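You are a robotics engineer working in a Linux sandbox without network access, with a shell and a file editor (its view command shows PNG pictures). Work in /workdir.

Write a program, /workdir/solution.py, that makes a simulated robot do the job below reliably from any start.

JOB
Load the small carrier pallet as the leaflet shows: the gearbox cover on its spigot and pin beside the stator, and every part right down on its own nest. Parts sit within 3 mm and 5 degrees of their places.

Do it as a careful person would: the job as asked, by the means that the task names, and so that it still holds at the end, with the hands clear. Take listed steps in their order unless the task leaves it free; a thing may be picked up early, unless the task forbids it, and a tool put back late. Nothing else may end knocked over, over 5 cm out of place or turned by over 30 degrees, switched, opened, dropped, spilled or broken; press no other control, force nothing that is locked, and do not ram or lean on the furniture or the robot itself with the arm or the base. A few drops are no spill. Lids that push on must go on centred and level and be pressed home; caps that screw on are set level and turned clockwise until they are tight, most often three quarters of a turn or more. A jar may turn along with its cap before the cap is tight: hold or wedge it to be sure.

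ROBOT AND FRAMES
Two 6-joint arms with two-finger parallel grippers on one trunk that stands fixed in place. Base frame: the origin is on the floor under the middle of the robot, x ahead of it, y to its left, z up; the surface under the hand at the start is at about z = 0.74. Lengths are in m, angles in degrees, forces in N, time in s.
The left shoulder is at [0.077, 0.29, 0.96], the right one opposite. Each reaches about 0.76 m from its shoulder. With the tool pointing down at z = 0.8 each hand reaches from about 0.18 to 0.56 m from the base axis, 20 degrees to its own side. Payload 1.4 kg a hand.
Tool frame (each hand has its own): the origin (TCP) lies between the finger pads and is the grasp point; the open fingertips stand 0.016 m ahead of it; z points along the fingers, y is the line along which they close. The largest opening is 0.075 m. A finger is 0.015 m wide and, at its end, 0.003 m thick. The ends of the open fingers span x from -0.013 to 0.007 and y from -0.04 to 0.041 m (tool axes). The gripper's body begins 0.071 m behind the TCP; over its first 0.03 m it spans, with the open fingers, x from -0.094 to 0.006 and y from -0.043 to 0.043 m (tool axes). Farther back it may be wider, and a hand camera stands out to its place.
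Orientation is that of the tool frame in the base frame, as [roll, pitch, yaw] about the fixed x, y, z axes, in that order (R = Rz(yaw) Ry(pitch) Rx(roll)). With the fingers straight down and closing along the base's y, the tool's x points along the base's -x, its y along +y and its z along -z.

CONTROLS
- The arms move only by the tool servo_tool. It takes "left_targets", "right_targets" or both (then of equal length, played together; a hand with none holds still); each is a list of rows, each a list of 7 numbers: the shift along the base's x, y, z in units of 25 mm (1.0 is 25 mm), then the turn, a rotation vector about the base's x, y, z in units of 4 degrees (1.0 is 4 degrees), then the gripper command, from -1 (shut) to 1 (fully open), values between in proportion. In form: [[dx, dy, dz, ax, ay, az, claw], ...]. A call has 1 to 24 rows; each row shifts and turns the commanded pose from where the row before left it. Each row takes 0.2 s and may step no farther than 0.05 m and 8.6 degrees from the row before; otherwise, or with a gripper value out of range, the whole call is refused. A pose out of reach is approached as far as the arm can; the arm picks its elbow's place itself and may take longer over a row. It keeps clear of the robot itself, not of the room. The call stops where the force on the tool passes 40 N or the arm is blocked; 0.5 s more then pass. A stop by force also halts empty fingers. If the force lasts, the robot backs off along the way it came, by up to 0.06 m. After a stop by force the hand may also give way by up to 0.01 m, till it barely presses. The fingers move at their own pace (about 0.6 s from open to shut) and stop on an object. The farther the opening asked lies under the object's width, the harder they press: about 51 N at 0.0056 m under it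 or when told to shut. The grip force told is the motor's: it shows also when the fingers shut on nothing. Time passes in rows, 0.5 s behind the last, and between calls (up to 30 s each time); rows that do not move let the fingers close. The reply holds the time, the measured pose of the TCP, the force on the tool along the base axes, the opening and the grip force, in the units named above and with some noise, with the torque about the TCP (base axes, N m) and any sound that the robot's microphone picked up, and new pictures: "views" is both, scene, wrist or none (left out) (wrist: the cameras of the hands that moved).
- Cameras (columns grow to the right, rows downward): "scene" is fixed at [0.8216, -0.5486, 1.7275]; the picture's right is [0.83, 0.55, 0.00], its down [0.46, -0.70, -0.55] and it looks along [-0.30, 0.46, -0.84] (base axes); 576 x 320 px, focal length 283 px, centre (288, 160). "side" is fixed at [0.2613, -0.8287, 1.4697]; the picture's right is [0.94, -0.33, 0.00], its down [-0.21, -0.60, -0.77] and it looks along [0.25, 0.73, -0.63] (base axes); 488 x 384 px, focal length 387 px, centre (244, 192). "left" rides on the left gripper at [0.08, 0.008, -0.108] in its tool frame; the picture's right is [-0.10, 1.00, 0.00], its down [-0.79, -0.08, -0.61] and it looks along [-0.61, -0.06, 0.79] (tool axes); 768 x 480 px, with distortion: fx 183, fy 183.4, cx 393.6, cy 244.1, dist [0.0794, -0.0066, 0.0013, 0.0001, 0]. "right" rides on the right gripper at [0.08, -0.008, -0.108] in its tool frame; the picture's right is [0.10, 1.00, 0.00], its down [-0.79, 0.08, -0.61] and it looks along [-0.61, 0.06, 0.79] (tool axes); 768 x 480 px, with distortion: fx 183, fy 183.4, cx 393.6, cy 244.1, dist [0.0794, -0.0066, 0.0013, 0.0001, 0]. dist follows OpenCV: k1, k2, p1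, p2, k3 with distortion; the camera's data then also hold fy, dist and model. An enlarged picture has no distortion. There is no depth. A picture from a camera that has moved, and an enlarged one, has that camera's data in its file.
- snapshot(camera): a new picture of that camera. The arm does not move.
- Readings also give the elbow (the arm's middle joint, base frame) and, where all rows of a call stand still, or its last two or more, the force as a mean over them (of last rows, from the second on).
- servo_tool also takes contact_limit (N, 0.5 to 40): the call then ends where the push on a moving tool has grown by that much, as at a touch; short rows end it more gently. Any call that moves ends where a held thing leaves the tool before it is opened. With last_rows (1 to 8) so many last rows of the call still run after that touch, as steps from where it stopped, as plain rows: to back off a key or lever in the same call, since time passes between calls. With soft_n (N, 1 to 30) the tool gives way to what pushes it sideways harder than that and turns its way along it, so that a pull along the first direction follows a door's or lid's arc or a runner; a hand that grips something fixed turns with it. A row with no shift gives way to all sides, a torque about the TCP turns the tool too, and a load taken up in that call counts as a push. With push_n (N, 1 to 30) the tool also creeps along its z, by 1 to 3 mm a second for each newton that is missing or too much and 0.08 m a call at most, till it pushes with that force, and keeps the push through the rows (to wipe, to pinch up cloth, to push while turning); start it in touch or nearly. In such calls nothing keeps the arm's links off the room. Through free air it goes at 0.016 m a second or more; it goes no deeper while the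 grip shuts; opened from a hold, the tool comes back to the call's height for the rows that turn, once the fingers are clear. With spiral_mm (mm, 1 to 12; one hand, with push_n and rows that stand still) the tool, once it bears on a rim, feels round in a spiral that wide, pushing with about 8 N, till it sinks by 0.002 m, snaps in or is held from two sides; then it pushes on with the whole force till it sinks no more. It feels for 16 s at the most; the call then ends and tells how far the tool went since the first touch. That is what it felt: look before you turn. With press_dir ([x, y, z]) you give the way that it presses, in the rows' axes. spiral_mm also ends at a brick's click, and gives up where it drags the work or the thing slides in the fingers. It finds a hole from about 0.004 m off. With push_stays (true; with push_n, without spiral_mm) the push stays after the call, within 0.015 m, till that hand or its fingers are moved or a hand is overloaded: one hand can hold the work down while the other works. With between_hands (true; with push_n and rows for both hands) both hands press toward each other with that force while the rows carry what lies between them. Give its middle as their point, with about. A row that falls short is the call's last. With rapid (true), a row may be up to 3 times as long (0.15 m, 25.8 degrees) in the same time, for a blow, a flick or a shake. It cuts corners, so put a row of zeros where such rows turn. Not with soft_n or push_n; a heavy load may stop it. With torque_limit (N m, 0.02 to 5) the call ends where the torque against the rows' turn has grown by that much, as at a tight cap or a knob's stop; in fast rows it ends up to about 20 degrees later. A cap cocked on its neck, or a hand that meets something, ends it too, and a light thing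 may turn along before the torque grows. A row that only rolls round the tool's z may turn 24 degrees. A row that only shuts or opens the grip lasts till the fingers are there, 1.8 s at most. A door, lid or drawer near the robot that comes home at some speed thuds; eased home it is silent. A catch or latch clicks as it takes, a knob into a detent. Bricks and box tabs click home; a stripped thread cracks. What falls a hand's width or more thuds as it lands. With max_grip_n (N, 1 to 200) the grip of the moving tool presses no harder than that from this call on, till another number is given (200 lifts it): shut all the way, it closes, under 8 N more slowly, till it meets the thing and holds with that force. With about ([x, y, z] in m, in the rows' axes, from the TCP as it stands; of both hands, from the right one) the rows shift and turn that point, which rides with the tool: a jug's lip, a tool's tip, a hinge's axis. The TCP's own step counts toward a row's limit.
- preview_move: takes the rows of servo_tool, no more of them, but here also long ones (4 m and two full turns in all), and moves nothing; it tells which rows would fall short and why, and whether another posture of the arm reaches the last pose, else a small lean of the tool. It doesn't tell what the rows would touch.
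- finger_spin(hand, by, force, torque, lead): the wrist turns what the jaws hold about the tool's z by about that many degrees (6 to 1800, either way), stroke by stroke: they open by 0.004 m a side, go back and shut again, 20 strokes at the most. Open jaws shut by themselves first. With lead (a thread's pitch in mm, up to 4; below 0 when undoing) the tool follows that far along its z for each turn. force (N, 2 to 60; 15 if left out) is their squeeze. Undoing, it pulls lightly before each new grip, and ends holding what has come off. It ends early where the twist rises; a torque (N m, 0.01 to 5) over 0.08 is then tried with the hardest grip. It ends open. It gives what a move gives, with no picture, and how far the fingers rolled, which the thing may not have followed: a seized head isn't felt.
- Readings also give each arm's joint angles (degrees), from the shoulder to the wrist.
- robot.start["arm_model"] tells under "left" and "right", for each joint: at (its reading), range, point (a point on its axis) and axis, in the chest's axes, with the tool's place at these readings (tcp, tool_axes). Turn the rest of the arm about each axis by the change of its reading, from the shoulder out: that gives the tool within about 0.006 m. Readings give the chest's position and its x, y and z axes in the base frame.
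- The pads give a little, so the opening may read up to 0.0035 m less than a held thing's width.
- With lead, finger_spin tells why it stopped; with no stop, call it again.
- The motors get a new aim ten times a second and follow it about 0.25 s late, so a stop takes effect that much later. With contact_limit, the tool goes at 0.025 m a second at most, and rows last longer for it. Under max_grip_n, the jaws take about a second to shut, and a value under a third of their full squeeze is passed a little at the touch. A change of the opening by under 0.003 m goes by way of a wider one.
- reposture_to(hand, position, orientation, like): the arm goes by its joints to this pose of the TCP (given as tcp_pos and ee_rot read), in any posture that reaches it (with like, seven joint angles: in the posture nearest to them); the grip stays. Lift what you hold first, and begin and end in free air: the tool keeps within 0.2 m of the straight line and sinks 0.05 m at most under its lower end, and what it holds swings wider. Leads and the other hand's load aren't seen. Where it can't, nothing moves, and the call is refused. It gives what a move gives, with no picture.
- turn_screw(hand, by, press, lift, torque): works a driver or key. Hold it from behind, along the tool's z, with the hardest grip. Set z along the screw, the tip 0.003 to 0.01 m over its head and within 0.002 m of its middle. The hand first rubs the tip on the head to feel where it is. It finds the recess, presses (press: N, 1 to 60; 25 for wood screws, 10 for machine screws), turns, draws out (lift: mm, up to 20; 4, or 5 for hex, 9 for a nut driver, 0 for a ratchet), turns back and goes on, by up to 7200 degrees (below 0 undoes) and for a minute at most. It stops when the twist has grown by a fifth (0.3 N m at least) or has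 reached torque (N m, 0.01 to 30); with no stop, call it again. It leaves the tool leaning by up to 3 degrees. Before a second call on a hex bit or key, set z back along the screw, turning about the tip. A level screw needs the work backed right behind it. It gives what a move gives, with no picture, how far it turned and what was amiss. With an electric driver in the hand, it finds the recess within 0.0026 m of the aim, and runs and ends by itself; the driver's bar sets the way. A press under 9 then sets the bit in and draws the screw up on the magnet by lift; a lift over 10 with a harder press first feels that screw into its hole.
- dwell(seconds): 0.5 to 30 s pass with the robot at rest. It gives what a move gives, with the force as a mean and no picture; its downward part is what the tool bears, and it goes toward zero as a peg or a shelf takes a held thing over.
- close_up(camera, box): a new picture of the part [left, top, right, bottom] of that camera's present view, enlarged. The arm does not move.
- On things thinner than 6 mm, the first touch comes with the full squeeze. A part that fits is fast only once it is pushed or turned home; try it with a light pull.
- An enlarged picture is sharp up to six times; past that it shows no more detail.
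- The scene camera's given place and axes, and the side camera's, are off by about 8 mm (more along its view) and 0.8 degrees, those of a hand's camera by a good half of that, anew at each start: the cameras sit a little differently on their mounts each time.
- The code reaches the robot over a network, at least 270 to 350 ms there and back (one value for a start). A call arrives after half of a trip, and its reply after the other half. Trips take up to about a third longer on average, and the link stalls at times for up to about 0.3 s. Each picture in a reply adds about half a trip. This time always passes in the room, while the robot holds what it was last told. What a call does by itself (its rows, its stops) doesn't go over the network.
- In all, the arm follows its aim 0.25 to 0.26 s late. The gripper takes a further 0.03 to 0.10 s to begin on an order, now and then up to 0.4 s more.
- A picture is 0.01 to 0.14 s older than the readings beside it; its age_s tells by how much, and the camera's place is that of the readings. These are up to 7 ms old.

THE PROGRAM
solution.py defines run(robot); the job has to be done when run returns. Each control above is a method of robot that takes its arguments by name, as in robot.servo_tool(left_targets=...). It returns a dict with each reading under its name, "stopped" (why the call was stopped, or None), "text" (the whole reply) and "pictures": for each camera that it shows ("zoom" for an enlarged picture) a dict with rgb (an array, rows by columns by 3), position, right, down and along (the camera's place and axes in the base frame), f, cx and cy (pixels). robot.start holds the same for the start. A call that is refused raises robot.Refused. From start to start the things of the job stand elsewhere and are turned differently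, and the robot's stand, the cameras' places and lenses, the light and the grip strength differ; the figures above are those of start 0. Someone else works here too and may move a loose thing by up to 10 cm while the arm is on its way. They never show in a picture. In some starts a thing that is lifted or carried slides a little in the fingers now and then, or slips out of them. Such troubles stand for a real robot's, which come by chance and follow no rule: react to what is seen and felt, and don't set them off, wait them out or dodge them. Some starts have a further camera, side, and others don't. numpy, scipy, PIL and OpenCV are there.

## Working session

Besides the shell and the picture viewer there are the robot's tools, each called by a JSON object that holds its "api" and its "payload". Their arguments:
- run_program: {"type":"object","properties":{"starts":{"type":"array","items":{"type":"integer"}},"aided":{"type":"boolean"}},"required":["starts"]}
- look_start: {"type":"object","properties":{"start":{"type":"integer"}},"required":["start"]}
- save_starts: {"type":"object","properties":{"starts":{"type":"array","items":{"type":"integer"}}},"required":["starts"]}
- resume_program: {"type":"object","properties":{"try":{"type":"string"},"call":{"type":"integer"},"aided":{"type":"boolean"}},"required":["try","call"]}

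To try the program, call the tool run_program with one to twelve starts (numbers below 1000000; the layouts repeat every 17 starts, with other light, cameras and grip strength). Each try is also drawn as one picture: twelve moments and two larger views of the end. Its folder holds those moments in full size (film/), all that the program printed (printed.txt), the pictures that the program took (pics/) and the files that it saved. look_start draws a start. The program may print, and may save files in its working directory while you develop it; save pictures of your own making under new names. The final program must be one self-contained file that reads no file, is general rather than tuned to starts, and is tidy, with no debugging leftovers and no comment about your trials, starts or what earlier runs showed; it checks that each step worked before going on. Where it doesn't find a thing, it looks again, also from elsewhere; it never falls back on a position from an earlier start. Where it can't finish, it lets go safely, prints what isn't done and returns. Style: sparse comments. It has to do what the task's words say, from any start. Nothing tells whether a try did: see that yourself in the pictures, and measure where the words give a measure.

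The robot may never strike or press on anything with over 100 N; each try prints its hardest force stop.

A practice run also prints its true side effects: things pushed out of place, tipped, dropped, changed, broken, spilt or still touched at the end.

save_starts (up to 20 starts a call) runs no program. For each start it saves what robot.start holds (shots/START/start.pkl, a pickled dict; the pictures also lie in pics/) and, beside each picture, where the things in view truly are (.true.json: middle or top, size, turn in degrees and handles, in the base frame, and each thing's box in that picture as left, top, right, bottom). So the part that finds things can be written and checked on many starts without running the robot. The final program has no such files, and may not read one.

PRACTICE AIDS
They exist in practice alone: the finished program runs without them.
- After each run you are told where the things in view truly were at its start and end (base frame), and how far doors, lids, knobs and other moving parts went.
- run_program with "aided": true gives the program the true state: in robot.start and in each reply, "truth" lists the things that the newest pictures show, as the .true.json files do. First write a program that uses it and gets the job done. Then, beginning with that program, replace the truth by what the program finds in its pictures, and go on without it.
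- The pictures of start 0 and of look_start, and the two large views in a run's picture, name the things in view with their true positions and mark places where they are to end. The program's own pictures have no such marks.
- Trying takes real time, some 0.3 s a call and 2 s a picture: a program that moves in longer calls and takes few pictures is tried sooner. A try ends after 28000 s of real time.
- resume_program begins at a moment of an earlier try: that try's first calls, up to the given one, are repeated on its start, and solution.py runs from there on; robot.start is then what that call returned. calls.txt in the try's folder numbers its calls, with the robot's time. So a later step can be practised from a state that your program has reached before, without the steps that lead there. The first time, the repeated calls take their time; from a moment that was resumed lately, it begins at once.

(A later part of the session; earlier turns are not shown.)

```bash
cd /workdir && cat src/b_shape.py src/c_models.py src/g_plan.py
```

```text
# ------------------------------------------------------------------ shapes

class Shape:
    """The edges of a thing and the solids that hide them; built in mm, kept in m."""

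    def __init__(self, spacing=2.5):
        self.spacing = spacing
        self.points, self.tangents = np.zeros((0, 3)), np.zeros((0, 3))
        self.sides, self.drums, self.boxes = np.zeros((0, 4)), np.zeros((0, 6)), np.zeros((0, 6))

    def _edge(self, points, tangents):
        self.points = np.vstack([self.points, points * MM])
        self.tangents = np.vstack([self.tangents, tangents])
        return self

    def ring(self, r, z, at=(0, 0), arc=(0, 360)):
        share = (arc[1] - arc[0]) / 360
        n = int(np.ceil(share * np.clip(2 * np.pi * r / self.spacing, 10, 72)))
        a = (arc[0] + (np.arange(n) + 0.5) / n * share * 360) * DEG
        c, s = np.cos(a), np.sin(a)
        return self._edge(np.c_[at[0] + r * c, at[1] + r * s, 0 * a + z], np.c_[-s, c, 0 * a])

    def path(self, corners, sparse=1):
        corners = np.array(corners, float)
        for a, b in zip(corners, corners[1:]):
            n = max(int(norm(b - a) / self.spacing / sparse), 1)
            self._edge(a + np.outer((np.arange(n) + 0.5) / n, b - a), np.tile(unit(b - a), (n, 1)))
        return self

    def solid(self, r, z0, z1, at=(0, 0), bore=0):
        self.drums = np.vstack([self.drums, np.array([*at, z0, z1, r, bore]) * MM])
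        return self

    def wall(self, r, z0, z1, at=(0, 0)):
        n = max(int((z1 - z0) / self.spacing), 1)
        for z in z0 + (np.arange(n) + 0.5) / n * (z1 - z0):
            self.sides = np.vstack([self.sides, np.array([[*at, z, r], [*at, z, -r]]) * MM])
        return self

    def drum(self, r, z0, z1, at=(0, 0), bore=0, chamfer=0):
        self.solid(r, z0, z1 - chamfer, at, bore).wall(r, z0, z1 - chamfer, at).ring(r, z0, at).ring(r, z1 - chamfer, at)
        if chamfer:
            self.solid(r - chamfer, z0, z1, at).ring(r - chamfer, z1, at)
        return self.ring(bore, z1, at) if bore else self

    def box(self, x0, x1, y0, y1, z0, z1):
        self.boxes = np.vstack([self.boxes, np.array([x0, y0, z0, x1, y1, z1]) * MM])
        return self

    def block(self, x0, x1, y0, y1, z0, z1):
        top = [(x0, y0, z1), (x1, y0, z1), (x1, y1, z1), (x0, y1, z1), (x0, y0, z1)]
        return self.box(x0, x1, y0, y1, z0, z1).path(top, sparse=3)

    def hides(self, points, eye, skin=-0.3 * MM):
        """Which points lie behind the solids, seen from the eye (all in the shape's frame)."""
        ray = (eye - points + 1e-9)[:, None, :]
        hidden = np.zeros(len(points), bool)
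        if len(self.drums):
            D = self.drums
            za, zb = [(z - points[:, 2:]) / ray[..., 2] for z in (D[:, 2] - skin, D[:, 3] + skin)]
            t0, t1 = np.maximum(np.minimum(za, zb), 0), np.minimum(np.maximum(za, zb), 1)
            off, run = points[:, None, :2] - D[:, :2], ray[..., :2]
            a, b, c = (run * run).sum(-1), (off * run).sum(-1), (off * off).sum(-1)
            near, first, last = [a * t * t + 2 * b * t + c for t in (np.clip(-b / a, t0, t1), t0, t1)]
            in_bore = (D[:, 5] > 0) & (np.maximum(first, last) < (D[:, 5] - skin) ** 2)
            hidden |= ((t1 > t0) & (near < (D[:, 4] + skin) ** 2) & ~in_bore).any(1)
        if len(self.boxes):
            ta, tb = [(c - points[:, None]) / ray for c in (self.boxes[:, :3] - skin, self.boxes[:, 3:] + skin)]
            hidden |= (np.maximum(np.minimum(ta, tb).max(-1), 0) < np.minimum(np.maximum(ta, tb).min(-1), 1)).any(1)
        return hidden

    def distance(self, points):
        """How far points lie outside the solids."""
        P, D, B = points[:, None], self.drums, self.boxes
        out = np.hypot(P[..., 0] - D[:, 0], P[..., 1] - D[:, 1]) - D[:, 4]
        over = np.maximum(P[..., 2] - D[:, 3], D[:, 2] - P[..., 2])
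        gaps = [norm(np.maximum(g, 0)) + np.minimum(g.max(-1), 0)
                for g in (np.stack([out, over], -1), np.maximum(B[:, :3] - P, P - B[:, 3:]))]
        return np.hstack(gaps).min(1)

    def skin(self):
        """Points on the outside of the drums, as spheres without a radius."""
        points = np.array([[x, y, z] + r * heading(a) for x, y, z0, z1, r, _ in self.drums for z in (z0, z1)
                           for a in np.linspace(0, 2 * np.pi, int(np.clip(r / 0.002, 3, 18)), endpoint=False)])
        return np.pad(points[self.distance(points) > -1e-4], ((0, 0), (0, 1)))

    def edges(self, eye):
        """All edge points and their tangents, with the drums' silhouettes as seen from the eye."""
        r, to_eye = self.sides[:, 3:], eye[:2] - self.sides[:, :2]
        lean = np.minimum(abs(r) / norm(to_eye)[:, None], 1)
        way = unit(to_eye)
        rim = self.sides[:, :2] + abs(r) * lean * way + r * np.sqrt(1 - lean ** 2) * way[:, ::-1] * [-1, 1]
        return (np.vstack([self.points, np.c_[rim, self.sides[:, 2]]]),
                np.vstack([self.tangents, np.tile(UP, (len(rim), 1))]))


# ------------------------------------------------------------------ models

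PLATE, RAIL, PLATE_HALF = 22.7, 16.5, np.array([144.7, 188.6])
# Nests in mm: place, pad radius, pad top, spigot radius (a cup's bore), spigot top, chamfer.
NESTS = {"cover": ((68.7, 105.05), 23.8, 37.9, 9.55, 53.4, 3), "stator": ((68.7, -104.9), 47.8, 27.1, 28.4, 38.5, 3),
         "rotor": ((-83, -69.95), 17.9, 41.7, 8.1, 0, 0), "gear": ((-51, 8.1), 15.9, 29.9, 7.43, 46.4, 2),
         "shield": ((-75, 118.1), 25.8, 33.9, 6.9, 46.45, 2), "wide bearing": ((-49.1, -147.9), 14.9, 30, 9.96, 41.45, 2),
         "narrow bearing": ((-113, -147.95), 11.9, 30.1, 7.46, 39.4, 2), "pinion": ((-114.9, 8.1), 15.9, 37.7, 6.1, 0, 0),
         "pin": ((44.05, 7), 8.7, 38, 2.15, 47.5, 2)}
RAILS = [(-109.8, 109.8, 191, 206.7), (-109.8, 109.8, -206.7, -191), (145.7, 159.5, -60.4, 60.4), (-159.5, -145.7, -60.4, 60.4)]


def pallet_shape():
    s = Shape(3).block(*np.outer(PLATE_HALF, [-1, 1]).ravel(), 0, PLATE)
    for at, pad, seat, radius, top, chamfer in NESTS.values():
        s.drum(pad, PLATE, seat, at, bore=0 if top else radius)
        if top:
            s.drum(radius, seat, top, at, chamfer=chamfer)
    for at in (125.35, 125.66), (26.1, 147.8):
        s.drum(6.8, PLATE, 37.8, at)
    for rail in RAILS:
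        s.block(*rail, 0, RAIL)
    for a in -1, 1:
        for b in -1, 0, 1:
            s.drum(3.56, PLATE, 26.3, (b * 133.4, a * 178.2))
        for b in -1, 1:
            s.drum(3.56, RAIL, 20, (b * 84.5, a * 198.7)).drum(3.56, RAIL, 20, (a * 152, b * 40))
    return s


def lugged_rim(s, radius, z, lugs, tip, half):
    """A round rim with pointed lugs, which are listed counter-clockwise."""
    angles = np.unwrap([np.arctan2(y, x) for x, y in lugs + lugs[:1]]) / DEG
    for lug, a, b in zip(np.array(lugs), angles, angles[1:]):
        ends = []
        for way in -1, 1:
            foot = radius * heading((a + way * half) * DEG)[:2]
            turn = bearing_of(foot - lug) - way * np.arccos(tip / norm(foot - lug))
            s.path([(*foot, z), (*(lug + tip * heading(turn)[:2]), z)])
            ends.append(a + wrap(turn - a * DEG) / DEG)
        s.ring(tip, z, lug, ends).ring(radius, z, arc=(a + half, b - half))


def cover_shape():
    s = Shape().solid(59, 0, 18).solid(40, 0, 25).solid(28, 0, 18, (-22, -75)).solid(24, 0, 18, (0, -82))
    s.solid(24, 0, 18, (-34, -45)).drum(19.9, 29.5, 45, bore=16.2).ring(4.2, 24.4, (-24.4, -97.5))
    for at in [(64.7, -6.9), (51.2, -40.2), (29.4, -108.6), (-25, -107.1), (-54.8, -84.7), (-61, -26.5), (-59.8, 26.7),
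               (-36.5, 54.2), (-2.3, 65.3), (32.7, 56.5), (57.4, 30.6)]:
        s.drum(5.3, 0.7, 18.4, at, bore=1.8)
    s.ring(10, 23.5, (5.4, -79.3), (-85, 95)).ring(10, 23.5, (-28.8, -81.4), (95, 275))
    for y in -10, 10:
        s.path([(5.4, y - 79.3, 23.5), (-28.8, y - 81.4, 23.5)])
    return s.path([(-20, 20.4, 31.2), (-56.1, 20.4, 31.2), (-56.1, -17.8, 31.2), (-20, -17.8, 31.2)])


STATOR_LUGS = [(52.7, -41.9), (31.3, 57.8), (-49.9, 36.8), (-45.2, -56.9)]


def stator_shape():
    s = Shape().solid(52, 0, 40, bore=29).solid(55.5, 37, 41.2, bore=29).wall(53.8, 2, 37).ring(43.6, 41.2).ring(52.4, 2)
    lugged_rim(s, 55.5, 41.2, STATOR_LUGS, 4.4, 14.3)
    for lug in STATOR_LUGS:
        s.solid(4, 37, 41.2, lug)
    for z in 11.4, 20.3, 29.2:
        s.ring(54.1, z)
    for a in np.arange(6) * 60 - 3.5:
        s.ring(1.2, 41.2, 49.8 * heading(a * DEG)[:2])
        s.ring(47.8, 41.2, arc=(a + 11, a + 49)).ring(50.7, 41.2, arc=(a + 11, a + 49))
    return s


def shield_shape():
    s = Shape().solid(50.1, 0, 15).drum(14.8, 14.1, 32, bore=7.5).ring(42.3, 15.5)
    lugs = [(57.2, -15.7), (27.4, 47.1), (-34.2, 48.6), (-54.2, 7.4), (-34.3, -48.8), (31.7, -44.8)]
    lugged_rim(s, 50.6, 15.5, lugs, 4.1, 11.1)
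    lugged_rim(s, 50.4, 3.3, lugs, 4.1, 11.1)
    for lug in np.array(lugs):
        s.ring(3.5, 16.3, lug).solid(3.7, 0, 15.2, lug).solid(7, 0, 15.2, lug * (1 - 6 / norm(lug)))
    return s


def rotor_shape():
    return Shape(2).drum(8, 1, 22.4).drum(27, 22.4, 55.5).solid(11.5, 55.5, 63.5).drum(6, 63.5, 84, chamfer=1)


def gear_shape():
    return Shape(2).solid(29, 0, 10).ring(25.4, 11.7).drum(15, 12.4, 26, bore=8.5, chamfer=0.5)


def pinion_shape():
    s = Shape(1.5).drum(6, 1, 15).solid(14.5, 16, 30).solid(11.3, 15, 33.2)
    return s.ring(11.3, 33.2).drum(6.95, 33.2, 60, chamfer=1)


def bearing_shape(radius, height, seal, bore):
    s = Shape(2).drum(radius, 0.8, height, bore=bore, chamfer=0.8)
    return s.ring(seal[0], height - 0.35).ring(seal[1], height)


FINGER = np.array([[8.2, 21.3, -50], [8, 6.4, -13.6], [7.7, 1.75, 14], [6.5, 1.5, 15.7], [5.8, -0.1, 16.1], [-8, -0.2, 15],
                   [-48.1, 1.8, -32]])


def fingers_shape(width):
    s = Shape(2)
    for side in -1, 1:
        s.path((FINGER + [0, width / 2 / MM, 0]) * [1, side, 1])
    return s


def rack_shape():
    s = Shape(1).block(-16, 16, -55.5, 55.5, 0, 24).block(-16, 16, -70.5, 70.5, 0, 4.5)
    return s.drum(3.6, 4.5, 8, (0, -64.3)).drum(3.6, 4.5, 8, (0, 64.3))


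def leaflet_shape():
    s = Shape(5).path([(152, 215, 265), (0, 215, 2), (0, -215, 2), (152, -215, 265), (152, 215, 265)])
    for step in range(8):
        s.box(step * 19 - 4, 193, -218, 218, 0, 20 + step * 35)
    return s


class Thing:
    """Something on the table: T is its pose where known, and `period` the turn after which it looks the same."""

    red = 0

    def __init__(self, name, shape, period=0):
        self.name, self.shape, self.period, self.T = name, shape, period * DEG, None
        self.height = shape.points[:, 2].max()
        self.core = shape.boxes[0, 3] if len(shape.boxes) else shape.drums[:, 4].max()

    def stance(self, R):
        """Its pose when it rests over the origin, turned like this."""
        T = pose(R) @ pose(p=-UP * self.height / 2)
        return shifted(T, -UP * apply(T, np.vstack([self.shape.points, np.zeros(3)]))[:, 2].min())

    def stances(self, tilts):
        return [self.stance(rot(heading(way * DEG) * tilt * DEG) @ rz(yaw)) for tilt in tilts
                for way in range(0, 360, 10 if tilt > 45 else 45 if tilt else 360)
                for yaw in np.arange(0, self.period or DEG, (8 if tilt else 5) * DEG)]


class Part(Thing):
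    """Grips are (distance from the axis, the fingers' lowest height, width); all lengths are given in mm."""

    def __init__(self, name, step, shape, grips, weight, period=0, stem=0, red=0, bore=0, middle=(0, 0)):
        super().__init__(name, shape, period)
        at, _, seat, _, top, _ = NESTS[name]
        self.step, self.grips, self.weight = step, np.array(grips) * MM, weight
        self.stem, self.red, self.bore = stem * MM, red * MM, bore * MM
        self.nest = pose(p=np.array([*at, seat - stem]) * MM)
        self.entry = (stem or top - seat) * MM
        self.middle = np.r_[np.array(middle) * MM, self.height / 2]
        self.lost_at = None


def kit():
    """The parts with their steps on the leaflet."""
    walls = [(42.5, 24, 26), (-42.5, 24, 26), (50.5, 24, 42), (-50.5, 24, 42)]
    return [Part("cover", 2, cover_shape(), [(0, 34.5, 40)], 2.5, period=360, bore=16, middle=(-3, -20)),
            Part("stator", 2, stator_shape(), walls, 4.5, period=360, red=36, bore=29),
            Part("rotor", 3, rotor_shape(), [(0, 32, 54), (0, 67, 12)], 3.5, stem=17.7),
            Part("gear", 3, gear_shape(), [(0, 15, 30)], 1.5),
            Part("shield", 3, shield_shape(), [(0, 20, 30)], 1.2, period=360),
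            Part("wide bearing", 4, bearing_shape(23.4, 14, (14.3, 19.5), 11), [(0, 3, 47)], 1, red=17),
            Part("narrow bearing", 4, bearing_shape(17.4, 11, (10.7, 14.5), 8.5), [(0, 2.5, 35)], 0.5, red=12.6),
            Part("pinion", 4, pinion_shape(), [(0, 39, 14), (0, 18, 29)], 0.8, stem=13.7)]


# ----------------------------------------------------------------- planning

PINCH = np.array([0, 0, 10]) * MM
TURNS = np.arange(0, 360, 5) * DEG
REGRASP = 5
FARTHEST = 0.716
TABLE_HALF = np.array([0.35, 0.61])
Move = namedtuple("Move", "cost arm grasp grip target")


def hand_spheres(width):
    finger = np.array([(7, 1.5, 15.5), (-8, 2, 15), (8, 4, 0), (8, 6.4, -14), (8, 13, -31), (8, 21, -50), (8, 0, -23),
                       (8, 0, -45), (-21, 2, 0), (-34, 2, -16), (-48, 2, -32), (-66, 2, -52), (-14, 10, -30), (-25, 16, -50)])
    fingers = [(x, side * (y + width / 2 / MM), z, 0) for side in (-1, 1) for x, y, z in finger]
    body = [(x, y, -79, 12) for x in (-86, -58, -30, -2) for y in (-36, -12, 12, 36)] + [(-2, y, -97, 12) for y in (-30, 0, 30)]
    rest = [(-44, 0, -130, 38), (-44, 0, -170, 38), (15, 0, -140, 14), (40, 0, -135, 12), (65, 0, -128, 12), (88, 0, -118, 21)]
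    return np.array(fingers + body + rest) * MM


def clearance(poses, spheres, obstacles, floor=TABLE):
    """How far spheres carried at each of these poses stay from the obstacles and the table."""
    points = np.einsum("nij,mj->nmi", poses[:, :3, :3], spheres[:, :3]) + poses[:, None, :3, 3]
    gaps = np.minimum(points[..., 2] - floor + 0.01 * (spheres[:, 3] == 0), 0.1)
    for shape, T in obstacles:
        local = apply(inv(T), points)
        near = ((local > shape.points.min(0) - [0.06, 0.06, 0.3]) & (local < shape.points.max(0) + 0.06)).all(-1)
        gaps[near] = np.minimum(gaps[near], shape.distance(local[near]))
    return (gaps - spheres[:, 3]).min(1)


def opening_for(grip):
    offset, _, width = grip
    return min(width + (30 if offset else 18) * MM, WIDEST)


def grasp_pose(part, grip, tilt):
    """The tool's pose in the part's frame; a finger in the bore is centred there."""
    offset, lowest, _ = grip
    ahead = 0
    if offset:
        lowest += 0.006 * np.clip((tilt / DEG - 40) / 15, 0, 1)
        ahead = 0.5 * (part.height + 0.002 - lowest) * np.tan(tilt) - 0.006 * np.sin(tilt)
    z = lowest + 0.007 * abs(np.sin(tilt)) + 0.006 * np.cos(tilt)
    return pose(tool_axes(0, tilt), [ahead, offset, z]) @ pose(p=-PINCH)


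class Grasps:
    """All ways to hold a part, by grip, tilt and turn."""

    def __init__(self, part):
        turns = np.array([pose(rz(a)) for a in TURNS])
        self.part, self.lying = part, tilt_of(part.T) > 55 * DEG
        tilts = (np.r_[-105:-70:15, 45:70:5, 75:110:15] if self.lying else np.r_[-25:70:5]) * DEG
        self.poses = np.array([[turns @ grasp_pose(part, grip, tilt) for tilt in tilts] for grip in part.grips])
        hand = hand_spheres(0)
        gap = clearance(self.poses.reshape(-1, 4, 4), hand[hand[:, 3] > 0], [(part.shape, np.eye(4))], floor=-1)
        self.allowed = gap.reshape(self.poses.shape[:3]) > 0.003
        for allowed, (offset, _, width) in zip(self.allowed, part.grips):
            if offset:
                # The outer finger belongs on a lug's tip or well between two lugs.
                outer = TURNS + np.sign(offset) * np.pi / 2
                apart = np.min([abs(wrap(outer - bearing_of(lug))) for lug in STATOR_LUGS], 0)
                allowed &= apart < 6 * DEG if width > 0.035 else apart > 32 * DEG
                allowed[tilts < 0] = False

    def costs(self, arm, T, obstacles):
        """How awkward each grasp is with the part at T; infinite where it is impossible."""
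        tools = T @ self.poses
        typical = np.array([0, 55, 55, 50, 0, 0]) * DEG
        q = inverse(arm.side, inv(arm.base(arm.x)) @ tools) - arm.bends(typical, arm.x)
        room = np.minimum(q - Q_MIN, Q_MAX - q) / DEG
        cost = ((np.array([8, 8, 18, 8, 8, 8]) / np.maximum(room, 1)) ** 2).sum(-1)
        cost += (q[..., 5] / 3) ** 2 + (q[..., 4] / 1.2) ** 2
        cost += (np.arccos(np.clip(-tools[..., 2, 2], -1, 1)) / np.where(tools[..., 2, 0] > 0, 0.4, 0.7)) ** 2
        cost[(room.min(-1) < 4) | ~self.allowed] = np.inf
        for k, grip in enumerate(self.part.grips):
            fine = np.isfinite(cost[k])
            gap = clearance(tools[k][fine], hand_spheres(opening_for(grip)), obstacles)
            cost[k][fine] += np.where(gap > 0.002, (0.012 / np.maximum(gap, 0.002)) ** 2, np.inf)
            cost[k] += 1.5 * (grip[2] != self.part.grips[0, 2])
        return cost


def best_of(costs):
    index = np.unravel_index(costs.argmin(), costs.shape)
    return costs[index], index


def any_turn(costs):
    """The costs with the part turned by each of TURNS, along a new first axis."""
    return np.array([np.roll(costs, -k, -1) for k in range(len(TURNS))])


def plan_move(part, arms, pallet, obstacles, aside=False):
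    """The next move of a part: onto its nest if one grasp serves, else to a place for a new grasp."""
    grasps, nest = Grasps(part), pallet @ part.nest
    here = {arm: grasps.costs(arm, part.T, obstacles) for arm in arms}
    there = {arm: grasps.costs(arm, nest, obstacles) for arm in arms}
    moves = [Move(np.inf, None, None, None, None)]

    def consider(arm, costs, targets):
        cost, (turn, *index) = best_of(here[arm] + costs)
        moves.append(Move(cost, arm, grasps.poses[tuple(index)], part.grips[index[0]], targets[turn]))

    for arm in [] if aside else arms:
        consider(arm, there[arm][None] if part.period else any_turn(there[arm]), [nest @ pose(rz(a)) for a in TURNS])
    ideal = min(c.min() for c in here.values()) + min(c.min() for c in there.values())
    if min(move.cost for move in moves) > ideal + REGRASP + 2:
        skin, stance = part.shape.skin(), part.stance(part.T[:3, :3]) if grasps.lying else np.eye(4)
        ends = {arm: there[arm] if part.period else there[arm].min(-1, keepdims=True) for arm in arms}
        for spot in grid(-0.28, 0.11, -0.54, 0.55, 0.06).reshape(-1, 3):
            T = pallet @ pose(p=spot)
            way = norm(T[:3, 3] - part.T[:3, 3]) + norm(T[:3, 3] - nest[:3, 3])
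            if way > norm(part.T[:3, 3] - nest[:3, 3]) + (0.3 if grasps.lying else 0.7):
                continue
            turned = np.array([T @ pose(rz(a)) @ stance for a in TURNS[::6 if grasps.lying else 1]])
            gaps = clearance(turned, skin, obstacles, floor=0)
            gaps[[(abs(apply(inv(pallet) @ S, skin[:, :3])[:, :2]) > TABLE_HALF).any() for S in turned]] = 0
            if gaps.max() < 0.015:
                continue
            at = {arm: np.array([grasps.costs(arm, S, obstacles) for S in turned]) if grasps.lying
                  else any_turn(grasps.costs(arm, T, obstacles)) for arm in arms}
            onward = np.min([(at[arm] + ends[arm]).min((1, 2, 3)) for arm in arms], 0)
            onward = np.minimum(onward, onward.min() + 2 * REGRASP) + REGRASP + 3 * way
            onward += np.where(gaps > 0.015, (0.025 / np.maximum(gaps, MM)) ** 2, np.inf)
            for arm in arms:
                consider(arm, at[arm] + onward[:, None, None, None], turned)
    move = min(moves, key=lambda move: move.cost)
    print("plan", part.name, "%.1f/%.1f here %.1f" % (move.cost, ideal, min(c.min() for c in here.values())), *([move.arm.side, "tilt %.0f" % (180 - tilt_of(move.grasp) / DEG), move.grip[::2] / MM, np.r_[apply(inv(pallet), move.target[:3, 3]) / MM, yaw_of(inv(pallet) @ move.target) / DEG].round(), *[move.arm.solve(T @ move.grasp) // DEG for T in (part.T, move.target)]] if move.arm else []))  # DEV
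    return move


def hook_pose(part, T, arm, roll):
    """Shut fingers reaching over the near rim into the bore, as steeply as the arm's length allows."""
    outward = bearing_of(T[:3, 3] - shoulder(arm.side))
    for tilt in np.arange(30, 66) * DEG:
        tip = apply(T, UP * (part.height - 0.4 * part.bore)) - heading(outward) * 0.15 * part.bore
        tool = pose(tool_axes(outward, tilt) @ rz(roll), tip) @ pose(p=-UP * 0.016)
        if arm.solve(tool)[2] > Q_MIN[2] + 20 * DEG:
            break
    return tool
```

```bash
cd /workdir && cat src/d_view.py src/f_find.py t/rec.py t/mk.sh t/ed.py
```

```text
# ---------------------------------------------------------------- pictures

def camera_pose(picture):
    U, _, V = np.linalg.svd(np.c_[picture["right"], picture["down"], picture["along"]])
    return pose(U @ V, picture["position"])


def pixels(picture, T, points):
    """Where points show in a camera's whole, perhaps distorted picture."""
    P = apply(inv(T), points)
    xy = P[..., :2] / np.maximum(P[..., 2:], 0.01)
    k1, k2 = picture.get("dist", (0, 0))[:2]
    r2 = np.minimum((xy * xy).sum(-1, keepdims=True), 6)
    return xy * (1 + k1 * r2 + k2 * r2 * r2) * picture["f"] + [picture["cx"], picture["cy"]]


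def spread(shift, turn):
    """A pose covariance from standard deviations in mm and degrees."""
    return np.diag(np.r_[np.broadcast_to(shift, 3) * MM, np.broadcast_to(turn, 3) * DEG] ** 2)


def carried(cov, lever):
    """A pose covariance, told about a point that lies `lever` from its own."""
    A = np.eye(6)
    A[:3, 3:] = np.cross(np.eye(3), lever).T
    return A @ cov @ A.T


def lookup(image, uv):
    uv = np.asarray(uv, np.float32)
    flat = uv.reshape(-1, 2)
    padded = np.zeros((len(flat) // 1024 + 1) * 2048, np.float32)
    padded[:flat.size] = flat.ravel()
    values = cv2.remap(image, padded.reshape(-1, 1024, 2), None, cv2.INTER_LINEAR)
    return values.reshape((-1,) + image.shape[2:])[:len(flat)].reshape(uv.shape[:-1] + image.shape[2:])


class Fit:
    """A pose found in a picture; `match` is the share of the `count` visible edge points that lie on edges."""

    def __init__(self, T, cov, match=0.0, count=0):
        self.T, self.cov, self.match, self.count = T, cov, match, count


class View:
    """A picture without distortion, its camera pose and its edges."""

    def __init__(self, picture, T=None):
        self.T = camera_pose(picture) if T is None else T
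        self.f, self.centre = picture["f"], np.array([picture["cx"], picture["cy"]]) - 0.5
        self.rgb = np.asarray(picture["rgb"], np.float32)
        self.size = np.array(self.rgb.shape[1::-1])
        self.free = np.zeros(self.rgb.shape[:2], np.float32)
        self.free[3:-3, 3:-3] = 1
        self.others = []
        r, g, b = cv2.split(np.log(self.rgb + 25))
        self.tone = cv2.merge([cv2.GaussianBlur(c, None, s) for c, s in
                               (((r + g + b) / 3, 0.8), (1.3 * (r - b), 1.2), (1.3 * (2 * g - r - b), 1.2))])
        self.gx, self.gy = [cv2.Sobel(self.tone, -1, k, 1 - k) / 8 for k in (1, 0)]
        power = (self.gx ** 2 + self.gy ** 2).sum(-1)
        self.faint = max(2.2 * np.sqrt(np.percentile(power[::3, ::3], 35)), 0.012)
        self.grain = cv2.merge([(self.gx ** 2 - self.gy ** 2).sum(-1), 2 * (self.gx * self.gy).sum(-1)])
        self.grain /= (cv2.dilate(power, np.ones((3, 3))) + 2 * self.faint ** 2)[..., None]
        self.busy = cv2.morphologyEx((power > (2 * self.faint) ** 2).astype(np.float32), cv2.MORPH_CLOSE, np.ones((7, 7)))
        self.cast = np.median((r - g)[::4, ::4])
        self.blurred = {}

    def project(self, points):
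        P = (points - self.T[:3, 3]) @ self.T[:3, :3]
        return P[..., :2] / np.maximum(P[..., 2:], 1e-3) * self.f + self.centre

    def scale(self, point):
        """Pixels per metre at a point."""
        return self.f / max((point - self.T[:3, 3]) @ self.T[:3, 2], 0.03)

    def cover(self, corners, margin):
        """Leaves the hull of these corners out of all fits."""
        pairs = np.array([a + (b - a) * t for a in corners for b in corners for t in (0, 0.25, 0.5)])
        pairs = pairs[(pairs - self.T[:3, 3]) @ self.T[:3, 2] > 0.02]
        hull = cv2.convexHull(self.project(pairs).round().astype(np.int32))
        cv2.fillConvexPoly(self.free, hull, 0)
        cv2.polylines(self.free, [hull], True, 0, int(2 * margin * self.scale(corners.mean(0))) + 3)

    def outline(self, shape, T, cut=True):
        """A shape's visible edge points, with their pixels and their normals in the picture."""
        eye = apply(inv(T), self.T[:3, 3])
        points, tangents = shape.edges(eye)
        keep = ~shape.hides(points, eye)
        points, tangents = apply(T, points), tangents @ T[:3, :3].T
        uv = self.project(points)
        if cut:
            keep &= lookup(self.free, uv) > 0.5
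            for other, at in self.others:
                if other is not shape:
                    back = inv(at)
                    keep[keep] = ~other.hides(apply(back, points[keep]), apply(back, self.T[:3, 3]))
        along = unit(self.project(points + tangents * 1e-4) - uv)
        self.kept = keep
        return points[keep], uv[keep], along[keep, ::-1] * [1, -1]

    def grain_at(self, uv, normals, blur):
        """How well edges of these normals agree with the picture at these pixels."""
        level = max(int(round(2 * np.log2(max(blur, 0.1)))), 0)
        if level not in self.blurred:
            sigma = 2 ** (level / 2)
            self.blurred[level] = cv2.GaussianBlur(self.grain * self.free[..., None], None, sigma) * np.hypot(sigma, 1)
        c, s = np.moveaxis(lookup(self.blurred[level], uv), -1, 0)
        nx, ny = normals[..., 0], normals[..., 1]
        return np.minimum(c * (nx * nx - ny * ny) + s * 2 * nx * ny, 0.8)

    def motion(self, points, origin):
        """The pixels' derivatives by a pose step about the origin: points x 2 x 6."""
        R = self.T[:3, :3]
        P = (points - self.T[:3, 3]) @ R
        by_shift = (R.T[:2] - (P[:, :2] / P[:, 2:])[..., None] * R.T[2]) * (self.f / P[:, 2, None, None])
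        return np.concatenate([by_shift, np.cross((points - origin)[:, None], by_shift)], -1)

    def peaks(self, uv, normals, reach):
        """The strongest edges across each edge point: their offsets in pixels and their weights."""
        s = np.arange(-reach - 1, reach + 2)
        at = uv[:, None] + s[:, None] * normals[:, None]
        gx, gy = lookup(self.gx, at), lookup(self.gy, at)
        across = ((gx * normals[:, :1, None] + gy * normals[:, 1:, None]) ** 2).sum(-1)
        aligned = across / ((gx * gx + gy * gy).sum(-1) + 1e-9)
        g = np.sqrt(across)
        a, b, c = g[:, :-2], g[:, 1:-1], g[:, 2:]
        weight = ((b > a) & (b >= c)) * b ** 3 / (b ** 3 + (1.3 * self.faint) ** 3) * aligned[:, 1:-1] ** 3
        weight *= lookup(self.free, at)[:, 1:-1]
        offset = s[1:-1] + np.clip(0.5 * (c - a) / np.maximum(2 * b - a - c, 1e-9), -0.5, 0.5)
        best = np.argsort(-weight * b, 1)[:, :5]
        return np.take_along_axis(offset, best, 1), np.take_along_axis(weight, best, 1)

    def refine(self, shape, T, cov, start=None, reach=8):
        """Pulls a shape onto the picture's edges; T and cov are what is known beforehand."""
        fit, known = Fit(T if start is None else start, cov), np.linalg.inv(cov)
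        while True:
            points, uv, normals = self.outline(shape, fit.T)
            if len(points) < 12:
                return Fit(T, cov)
            J = np.einsum("ni,nij->nj", normals, self.motion(points, fit.T[:3, 3]))
            offset, weight = self.peaks(uv, normals, int(reach) + 1)
            pull, step = known @ difference(T, fit.T), np.zeros(6)
            for sigma in np.geomspace(reach / 2, max(reach / 5, 0.7), 6):
                like = weight * np.exp(-0.5 * ((offset - (J @ step)[:, None]) / sigma) ** 2)
                share = like / (like.sum(1, keepdims=True) + 0.3) / (1.5 * sigma) ** 2
                H = (J.T * share.sum(1)) @ J + known
                step = np.linalg.solve(H, J.T @ (share * offset).sum(1) + pull)
            miss = offset - (J @ step)[:, None]
            match = (weight * np.exp(-0.5 * (miss / 1.2) ** 2)).max(1).mean()
            fit = Fit(nudged(fit.T, step), np.linalg.inv(H), match, len(points))
            if reach <= 2.5:
                return fit
            reach = max(reach * 0.6, 2.5)

    def search(self, shape, T, cov, tries=3):
        """Finds a shape anywhere within what cov allows, by sliding it over the picture first."""
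        points, uv, normals = self.outline(shape, T)
        if len(points) < 12:
            return Fit(T, cov)
        thin = slice(None, None, len(points) // 300 + 1)
        M = self.motion(points[thin], T[:3, 3])
        _, sizes, ways = np.linalg.svd(M.reshape(-1, 6) @ np.linalg.cholesky(cov) / np.sqrt(len(M)), full_matrices=False)
        pitch = np.clip(np.sqrt(sizes[0] * sizes[1]) / 7, 1.5, 4)
        pitch = max(pitch, (sizes[:3].prod() / 30) ** (1 / 3))
        counts = (2.8 * sizes[:3] / pitch / [1, 1, 1.5]).astype(int)
        grid = np.stack(np.meshgrid(*[np.linspace(-2.8, 2.8, 2 * n + 1) * (n > 0) for n in counts]), -1).reshape(-1, 3)
        grid = grid[norm(grid) < 3.3]
        steps = grid @ ways[:3] @ np.linalg.cholesky(cov).T
        moved = uv[thin] + np.einsum("nij,kj->kni", M, steps, optimize=True)
        score = self.grain_at(moved, normals[thin], pitch * 0.7).mean(1) - 0.002 * norm(grid) ** 2
        fits, top = [], score.max()
        while len(fits) < tries and score.max() >= top - 0.35 * abs(top):
            k = score.argmax()
            fits.append(self.refine(shape, T, cov, nudged(T, steps[k]), max(2 * pitch, min(2 * sizes[3], 12), 5)))
            score[norm((grid - grid[k]) * sizes[:3]) < 3 * pitch] = -9
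        return max(fits, key=lambda fit: fit.match)


# ------------------------------------------------------------------ finding

def grid(x0, x1, y0, y1, pitch):
    x, y = np.meshgrid(np.arange(x0, x1, pitch), np.arange(y0, y1, pitch))
    return np.stack([x, y, 0 * x], -1)


def levelled(T, z=TABLE):
    return pose(rz(yaw_of(T)), [*T[:2, 3], z])


def rails_pose(pictures):
    """Roughly where the pallet's yellow rails are, from pairs of a picture and its camera's pose."""
    pitch = 0.005
    plane = grid(-0.3, 1.2, -1.1, 1.1, pitch) + UP * (TABLE + 0.014)
    yellow = np.zeros(plane.shape[:2], np.float32)
    for picture, T in pictures:
        r, g, b = cv2.split(np.log(np.asarray(picture["rgb"], np.float32) + 10))
        mask = (np.minimum(r, g) - b > 0.5) & (abs(r - g - 0.15) < 0.3) & (r > 4.4)
        yellow += lookup(mask.astype(np.float32), pixels(picture, T, plane))
    yellow = np.sqrt(cv2.GaussianBlur(yellow, None, 2))
    best = (-1, None)
    for yaw in np.arange(-90, 90, 3) * DEG:
        x, y, _ = np.moveaxis(grid(-0.27, 0.271, -0.27, 0.271, pitch) @ rz(yaw) / MM, -1, 0)
        rails = sum((x > a) & (x < b) & (y > c) & (y < d) for a, b, c, d in RAILS).astype(np.float32)
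        rails = cv2.GaussianBlur(rails, None, 2) - cv2.GaussianBlur(rails, None, 8)
        score = cv2.filter2D(yellow, -1, rails / abs(rails).sum())
        if score.max() > best[0]:
            best = (score.max(), levelled(pose(rz(yaw), plane.reshape(-1, 3)[score.argmax()])))
    return best[1]


def looks_right(view, thing, T):
    """Whether the colours fit: seals and windings are red, and a shaft's end is not."""
    def redness(radius, z):
        ring = np.array([radius * heading(a) + z * UP for a in np.arange(0, 360, 15) * DEG])
        uv = view.project(apply(T, ring))
        r, g, _ = np.log(lookup(view.rgb, uv)[lookup(view.free, uv) > 0.5] + 10).T
        return np.percentile(r - g, 65) - view.cast if len(r) else np.nan

    if thing.red:
        return not redness(thing.red, thing.height) < 0.3
    return not redness(0.75 * thing.core, 0.6 * thing.height) > 0.5


def detect(view, thing, places, tilts):
    """The best fit of a thing at one of these tilts on a grid of places."""
    stances = thing.stances(tilts)
    step = 2 if len(stances) > 1 else 1
    places = places[::step, ::step].reshape(-1, 3)
    middles = places + apply(stances[0], UP * 0.55 * thing.height)
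    busy = cv2.blur(view.busy, (9, 9)) * view.free
    around = [0.7 * thing.core * heading(a) for a in np.arange(0, 360, 45) * DEG]
    keep = np.mean([lookup(busy, view.project(middles + off)) for off in around], 0) > (0.55 if thing.core > 0.04 else 0.2)
    for shape, T in view.others:
        keep[keep] = ~shape.hides(apply(inv(T), middles[keep]), apply(inv(T), view.T[:3, 3]))
    places, found = places[keep], []
    cells = np.floor(places[:, 0] / 0.08) * 1000 + np.floor(places[:, 1] / 0.08)
    for cell in np.unique(cells):
        here = places[cells == cell]
        centre = here.mean(0)
        for stance in stances:
            points, _, normals = view.outline(thing.shape, shifted(stance, centre), cut=False)
            thin = slice(None, None, len(points) // 140 + 1)
            uv = view.project(points[thin] + (here - centre)[:, None])
            score = view.grain_at(uv, normals[thin], view.scale(centre) * (2 if len(stances) > 1 else 1.2) * MM).mean(1)
            found.append((score.max(), shifted(stance, here[score.argmax()])))
    best = Fit(None, None)
    for _, T in sorted(found, key=lambda pair: -pair[0])[:6]:
        fit = view.refine(thing.shape, T, spread(6, 7 if any(tilts) else (1, 1, 4)), reach=4)
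        whole = len(view.outline(thing.shape, fit.T, cut=False)[0])
        fit.match *= min(fit.count / whole / 0.6, 1) * looks_right(view, thing, fit.T)
        best = max(best, fit, key=lambda f: f.match)
    return best

import pickle as _pk, time as _time
class Rec:
    def __init__(s, robot):
        s.r = robot; s.log = []; s.start = robot.start; s.Refused = robot.Refused; s.note = None; s.shown = []; s.extras = []; s.truth = {}
        s.add('start', {}, robot.start)
    def add(s, name, k, r):
        d = {a: b for a, b in r.items() if a != 'pictures'}
        for t in r.get('truth') or []: s.truth[t['name']] = t
        for p in r.get('pictures', {}).values(): p['call'] = len(s.log)
        d['pictures'] = {c: dict({a: b for a, b in p.items() if a != 'rgb'}, jpg=cv2.imencode('.jpg', np.ascontiguousarray(p['rgb'][..., ::-1]), [1, 95, cv2.IMWRITE_JPEG_SAMPLING_FACTOR, cv2.IMWRITE_JPEG_SAMPLING_FACTOR_444])[1].tobytes()) for c, p in r.get('pictures', {}).items()}
        s.log.append((name, k, d, s.note))
    def __getattr__(s, name):
        def f(**k):
            r = getattr(s.r, name)(**k); s.add(name, k, r); return r
        return f
    def extra(s, tag, view, **k):
        s.extras.append(dict(k, tag=tag, call=view.picture['call'], C=view.T.copy(), q=view.q, others=getattr(view,"names",[]), free=cv2.imencode('.png', view.free.astype('u1'))[1].tobytes()))
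    def save(s):
        _pk.dump(s.log, open('log.pkl', 'wb')); _pk.dump(s.extras, open('extras.pkl', 'wb'))
_U = np.repeat([MM, DEG], 3)
def show(tag, view, thing, fit, prior):
    _rec.extra(tag, view, name=thing.name, T=fit.T, prior=prior, match=fit.match, count=fit.count, cov=fit.cov)
    t = [t for n, t in _rec.truth.items() if all(w in n.split() for w in thing.name.split()) and 'leaflet' not in n and thing.name != 'pallet']
    print('  #%d %s %s m%.2f n%d' % (view.picture['call'], tag, thing.name if tag != thing.name else '', fit.match, fit.count), difference(fit.T, prior) / _U,
          *(['truth', np.array(t[0]['centre'][:2]) * 1000, round((t[0]['foot_top_z'][0] - TABLE) * 1000), t[0]['yaw'], t[0]['tilt']] if t else []))
_run = run
def run(robot):
    global _rec
    np.set_printoptions(precision=1, suppress=True, linewidth=170)
    _rec = Rec(robot)
    import io, contextlib, traceback, re
    buf = io.StringIO(); t0 = _time.process_time()
    try:
        with contextlib.redirect_stdout(buf):
            _run(_rec)
    except Exception:
        buf.write(traceback.format_exc()); raise
    finally:
        _rec.save()
        open('out.txt', 'w').write(re.sub(r'(?<=\S) +', ' ', buf.getvalue()).replace('[ ', '[') + 'cpu %.0f\n' % (_time.process_time() - t0))
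        print(buf.getvalue()[-80:])
cd /workdir; cat src/*.py t/rec.py > solution.py; python3 -c "import ast;ast.parse(open('solution.py').read())"
def ed(f,*pairs):
    f='/workdir/'+f;s=open(f).read()
    for a,b in zip(pairs[::2],pairs[1::2]):
        if isinstance(a,tuple):
            i=s.index(a[0]);j=s.index(a[1],i+1) if a[1] else len(s);s=s[:i]+b+s[j:]
        else:
            assert s.count(a)==1,(s.count(a),a);s=s.replace(a,b)
    open(f,'w').write(s)
```

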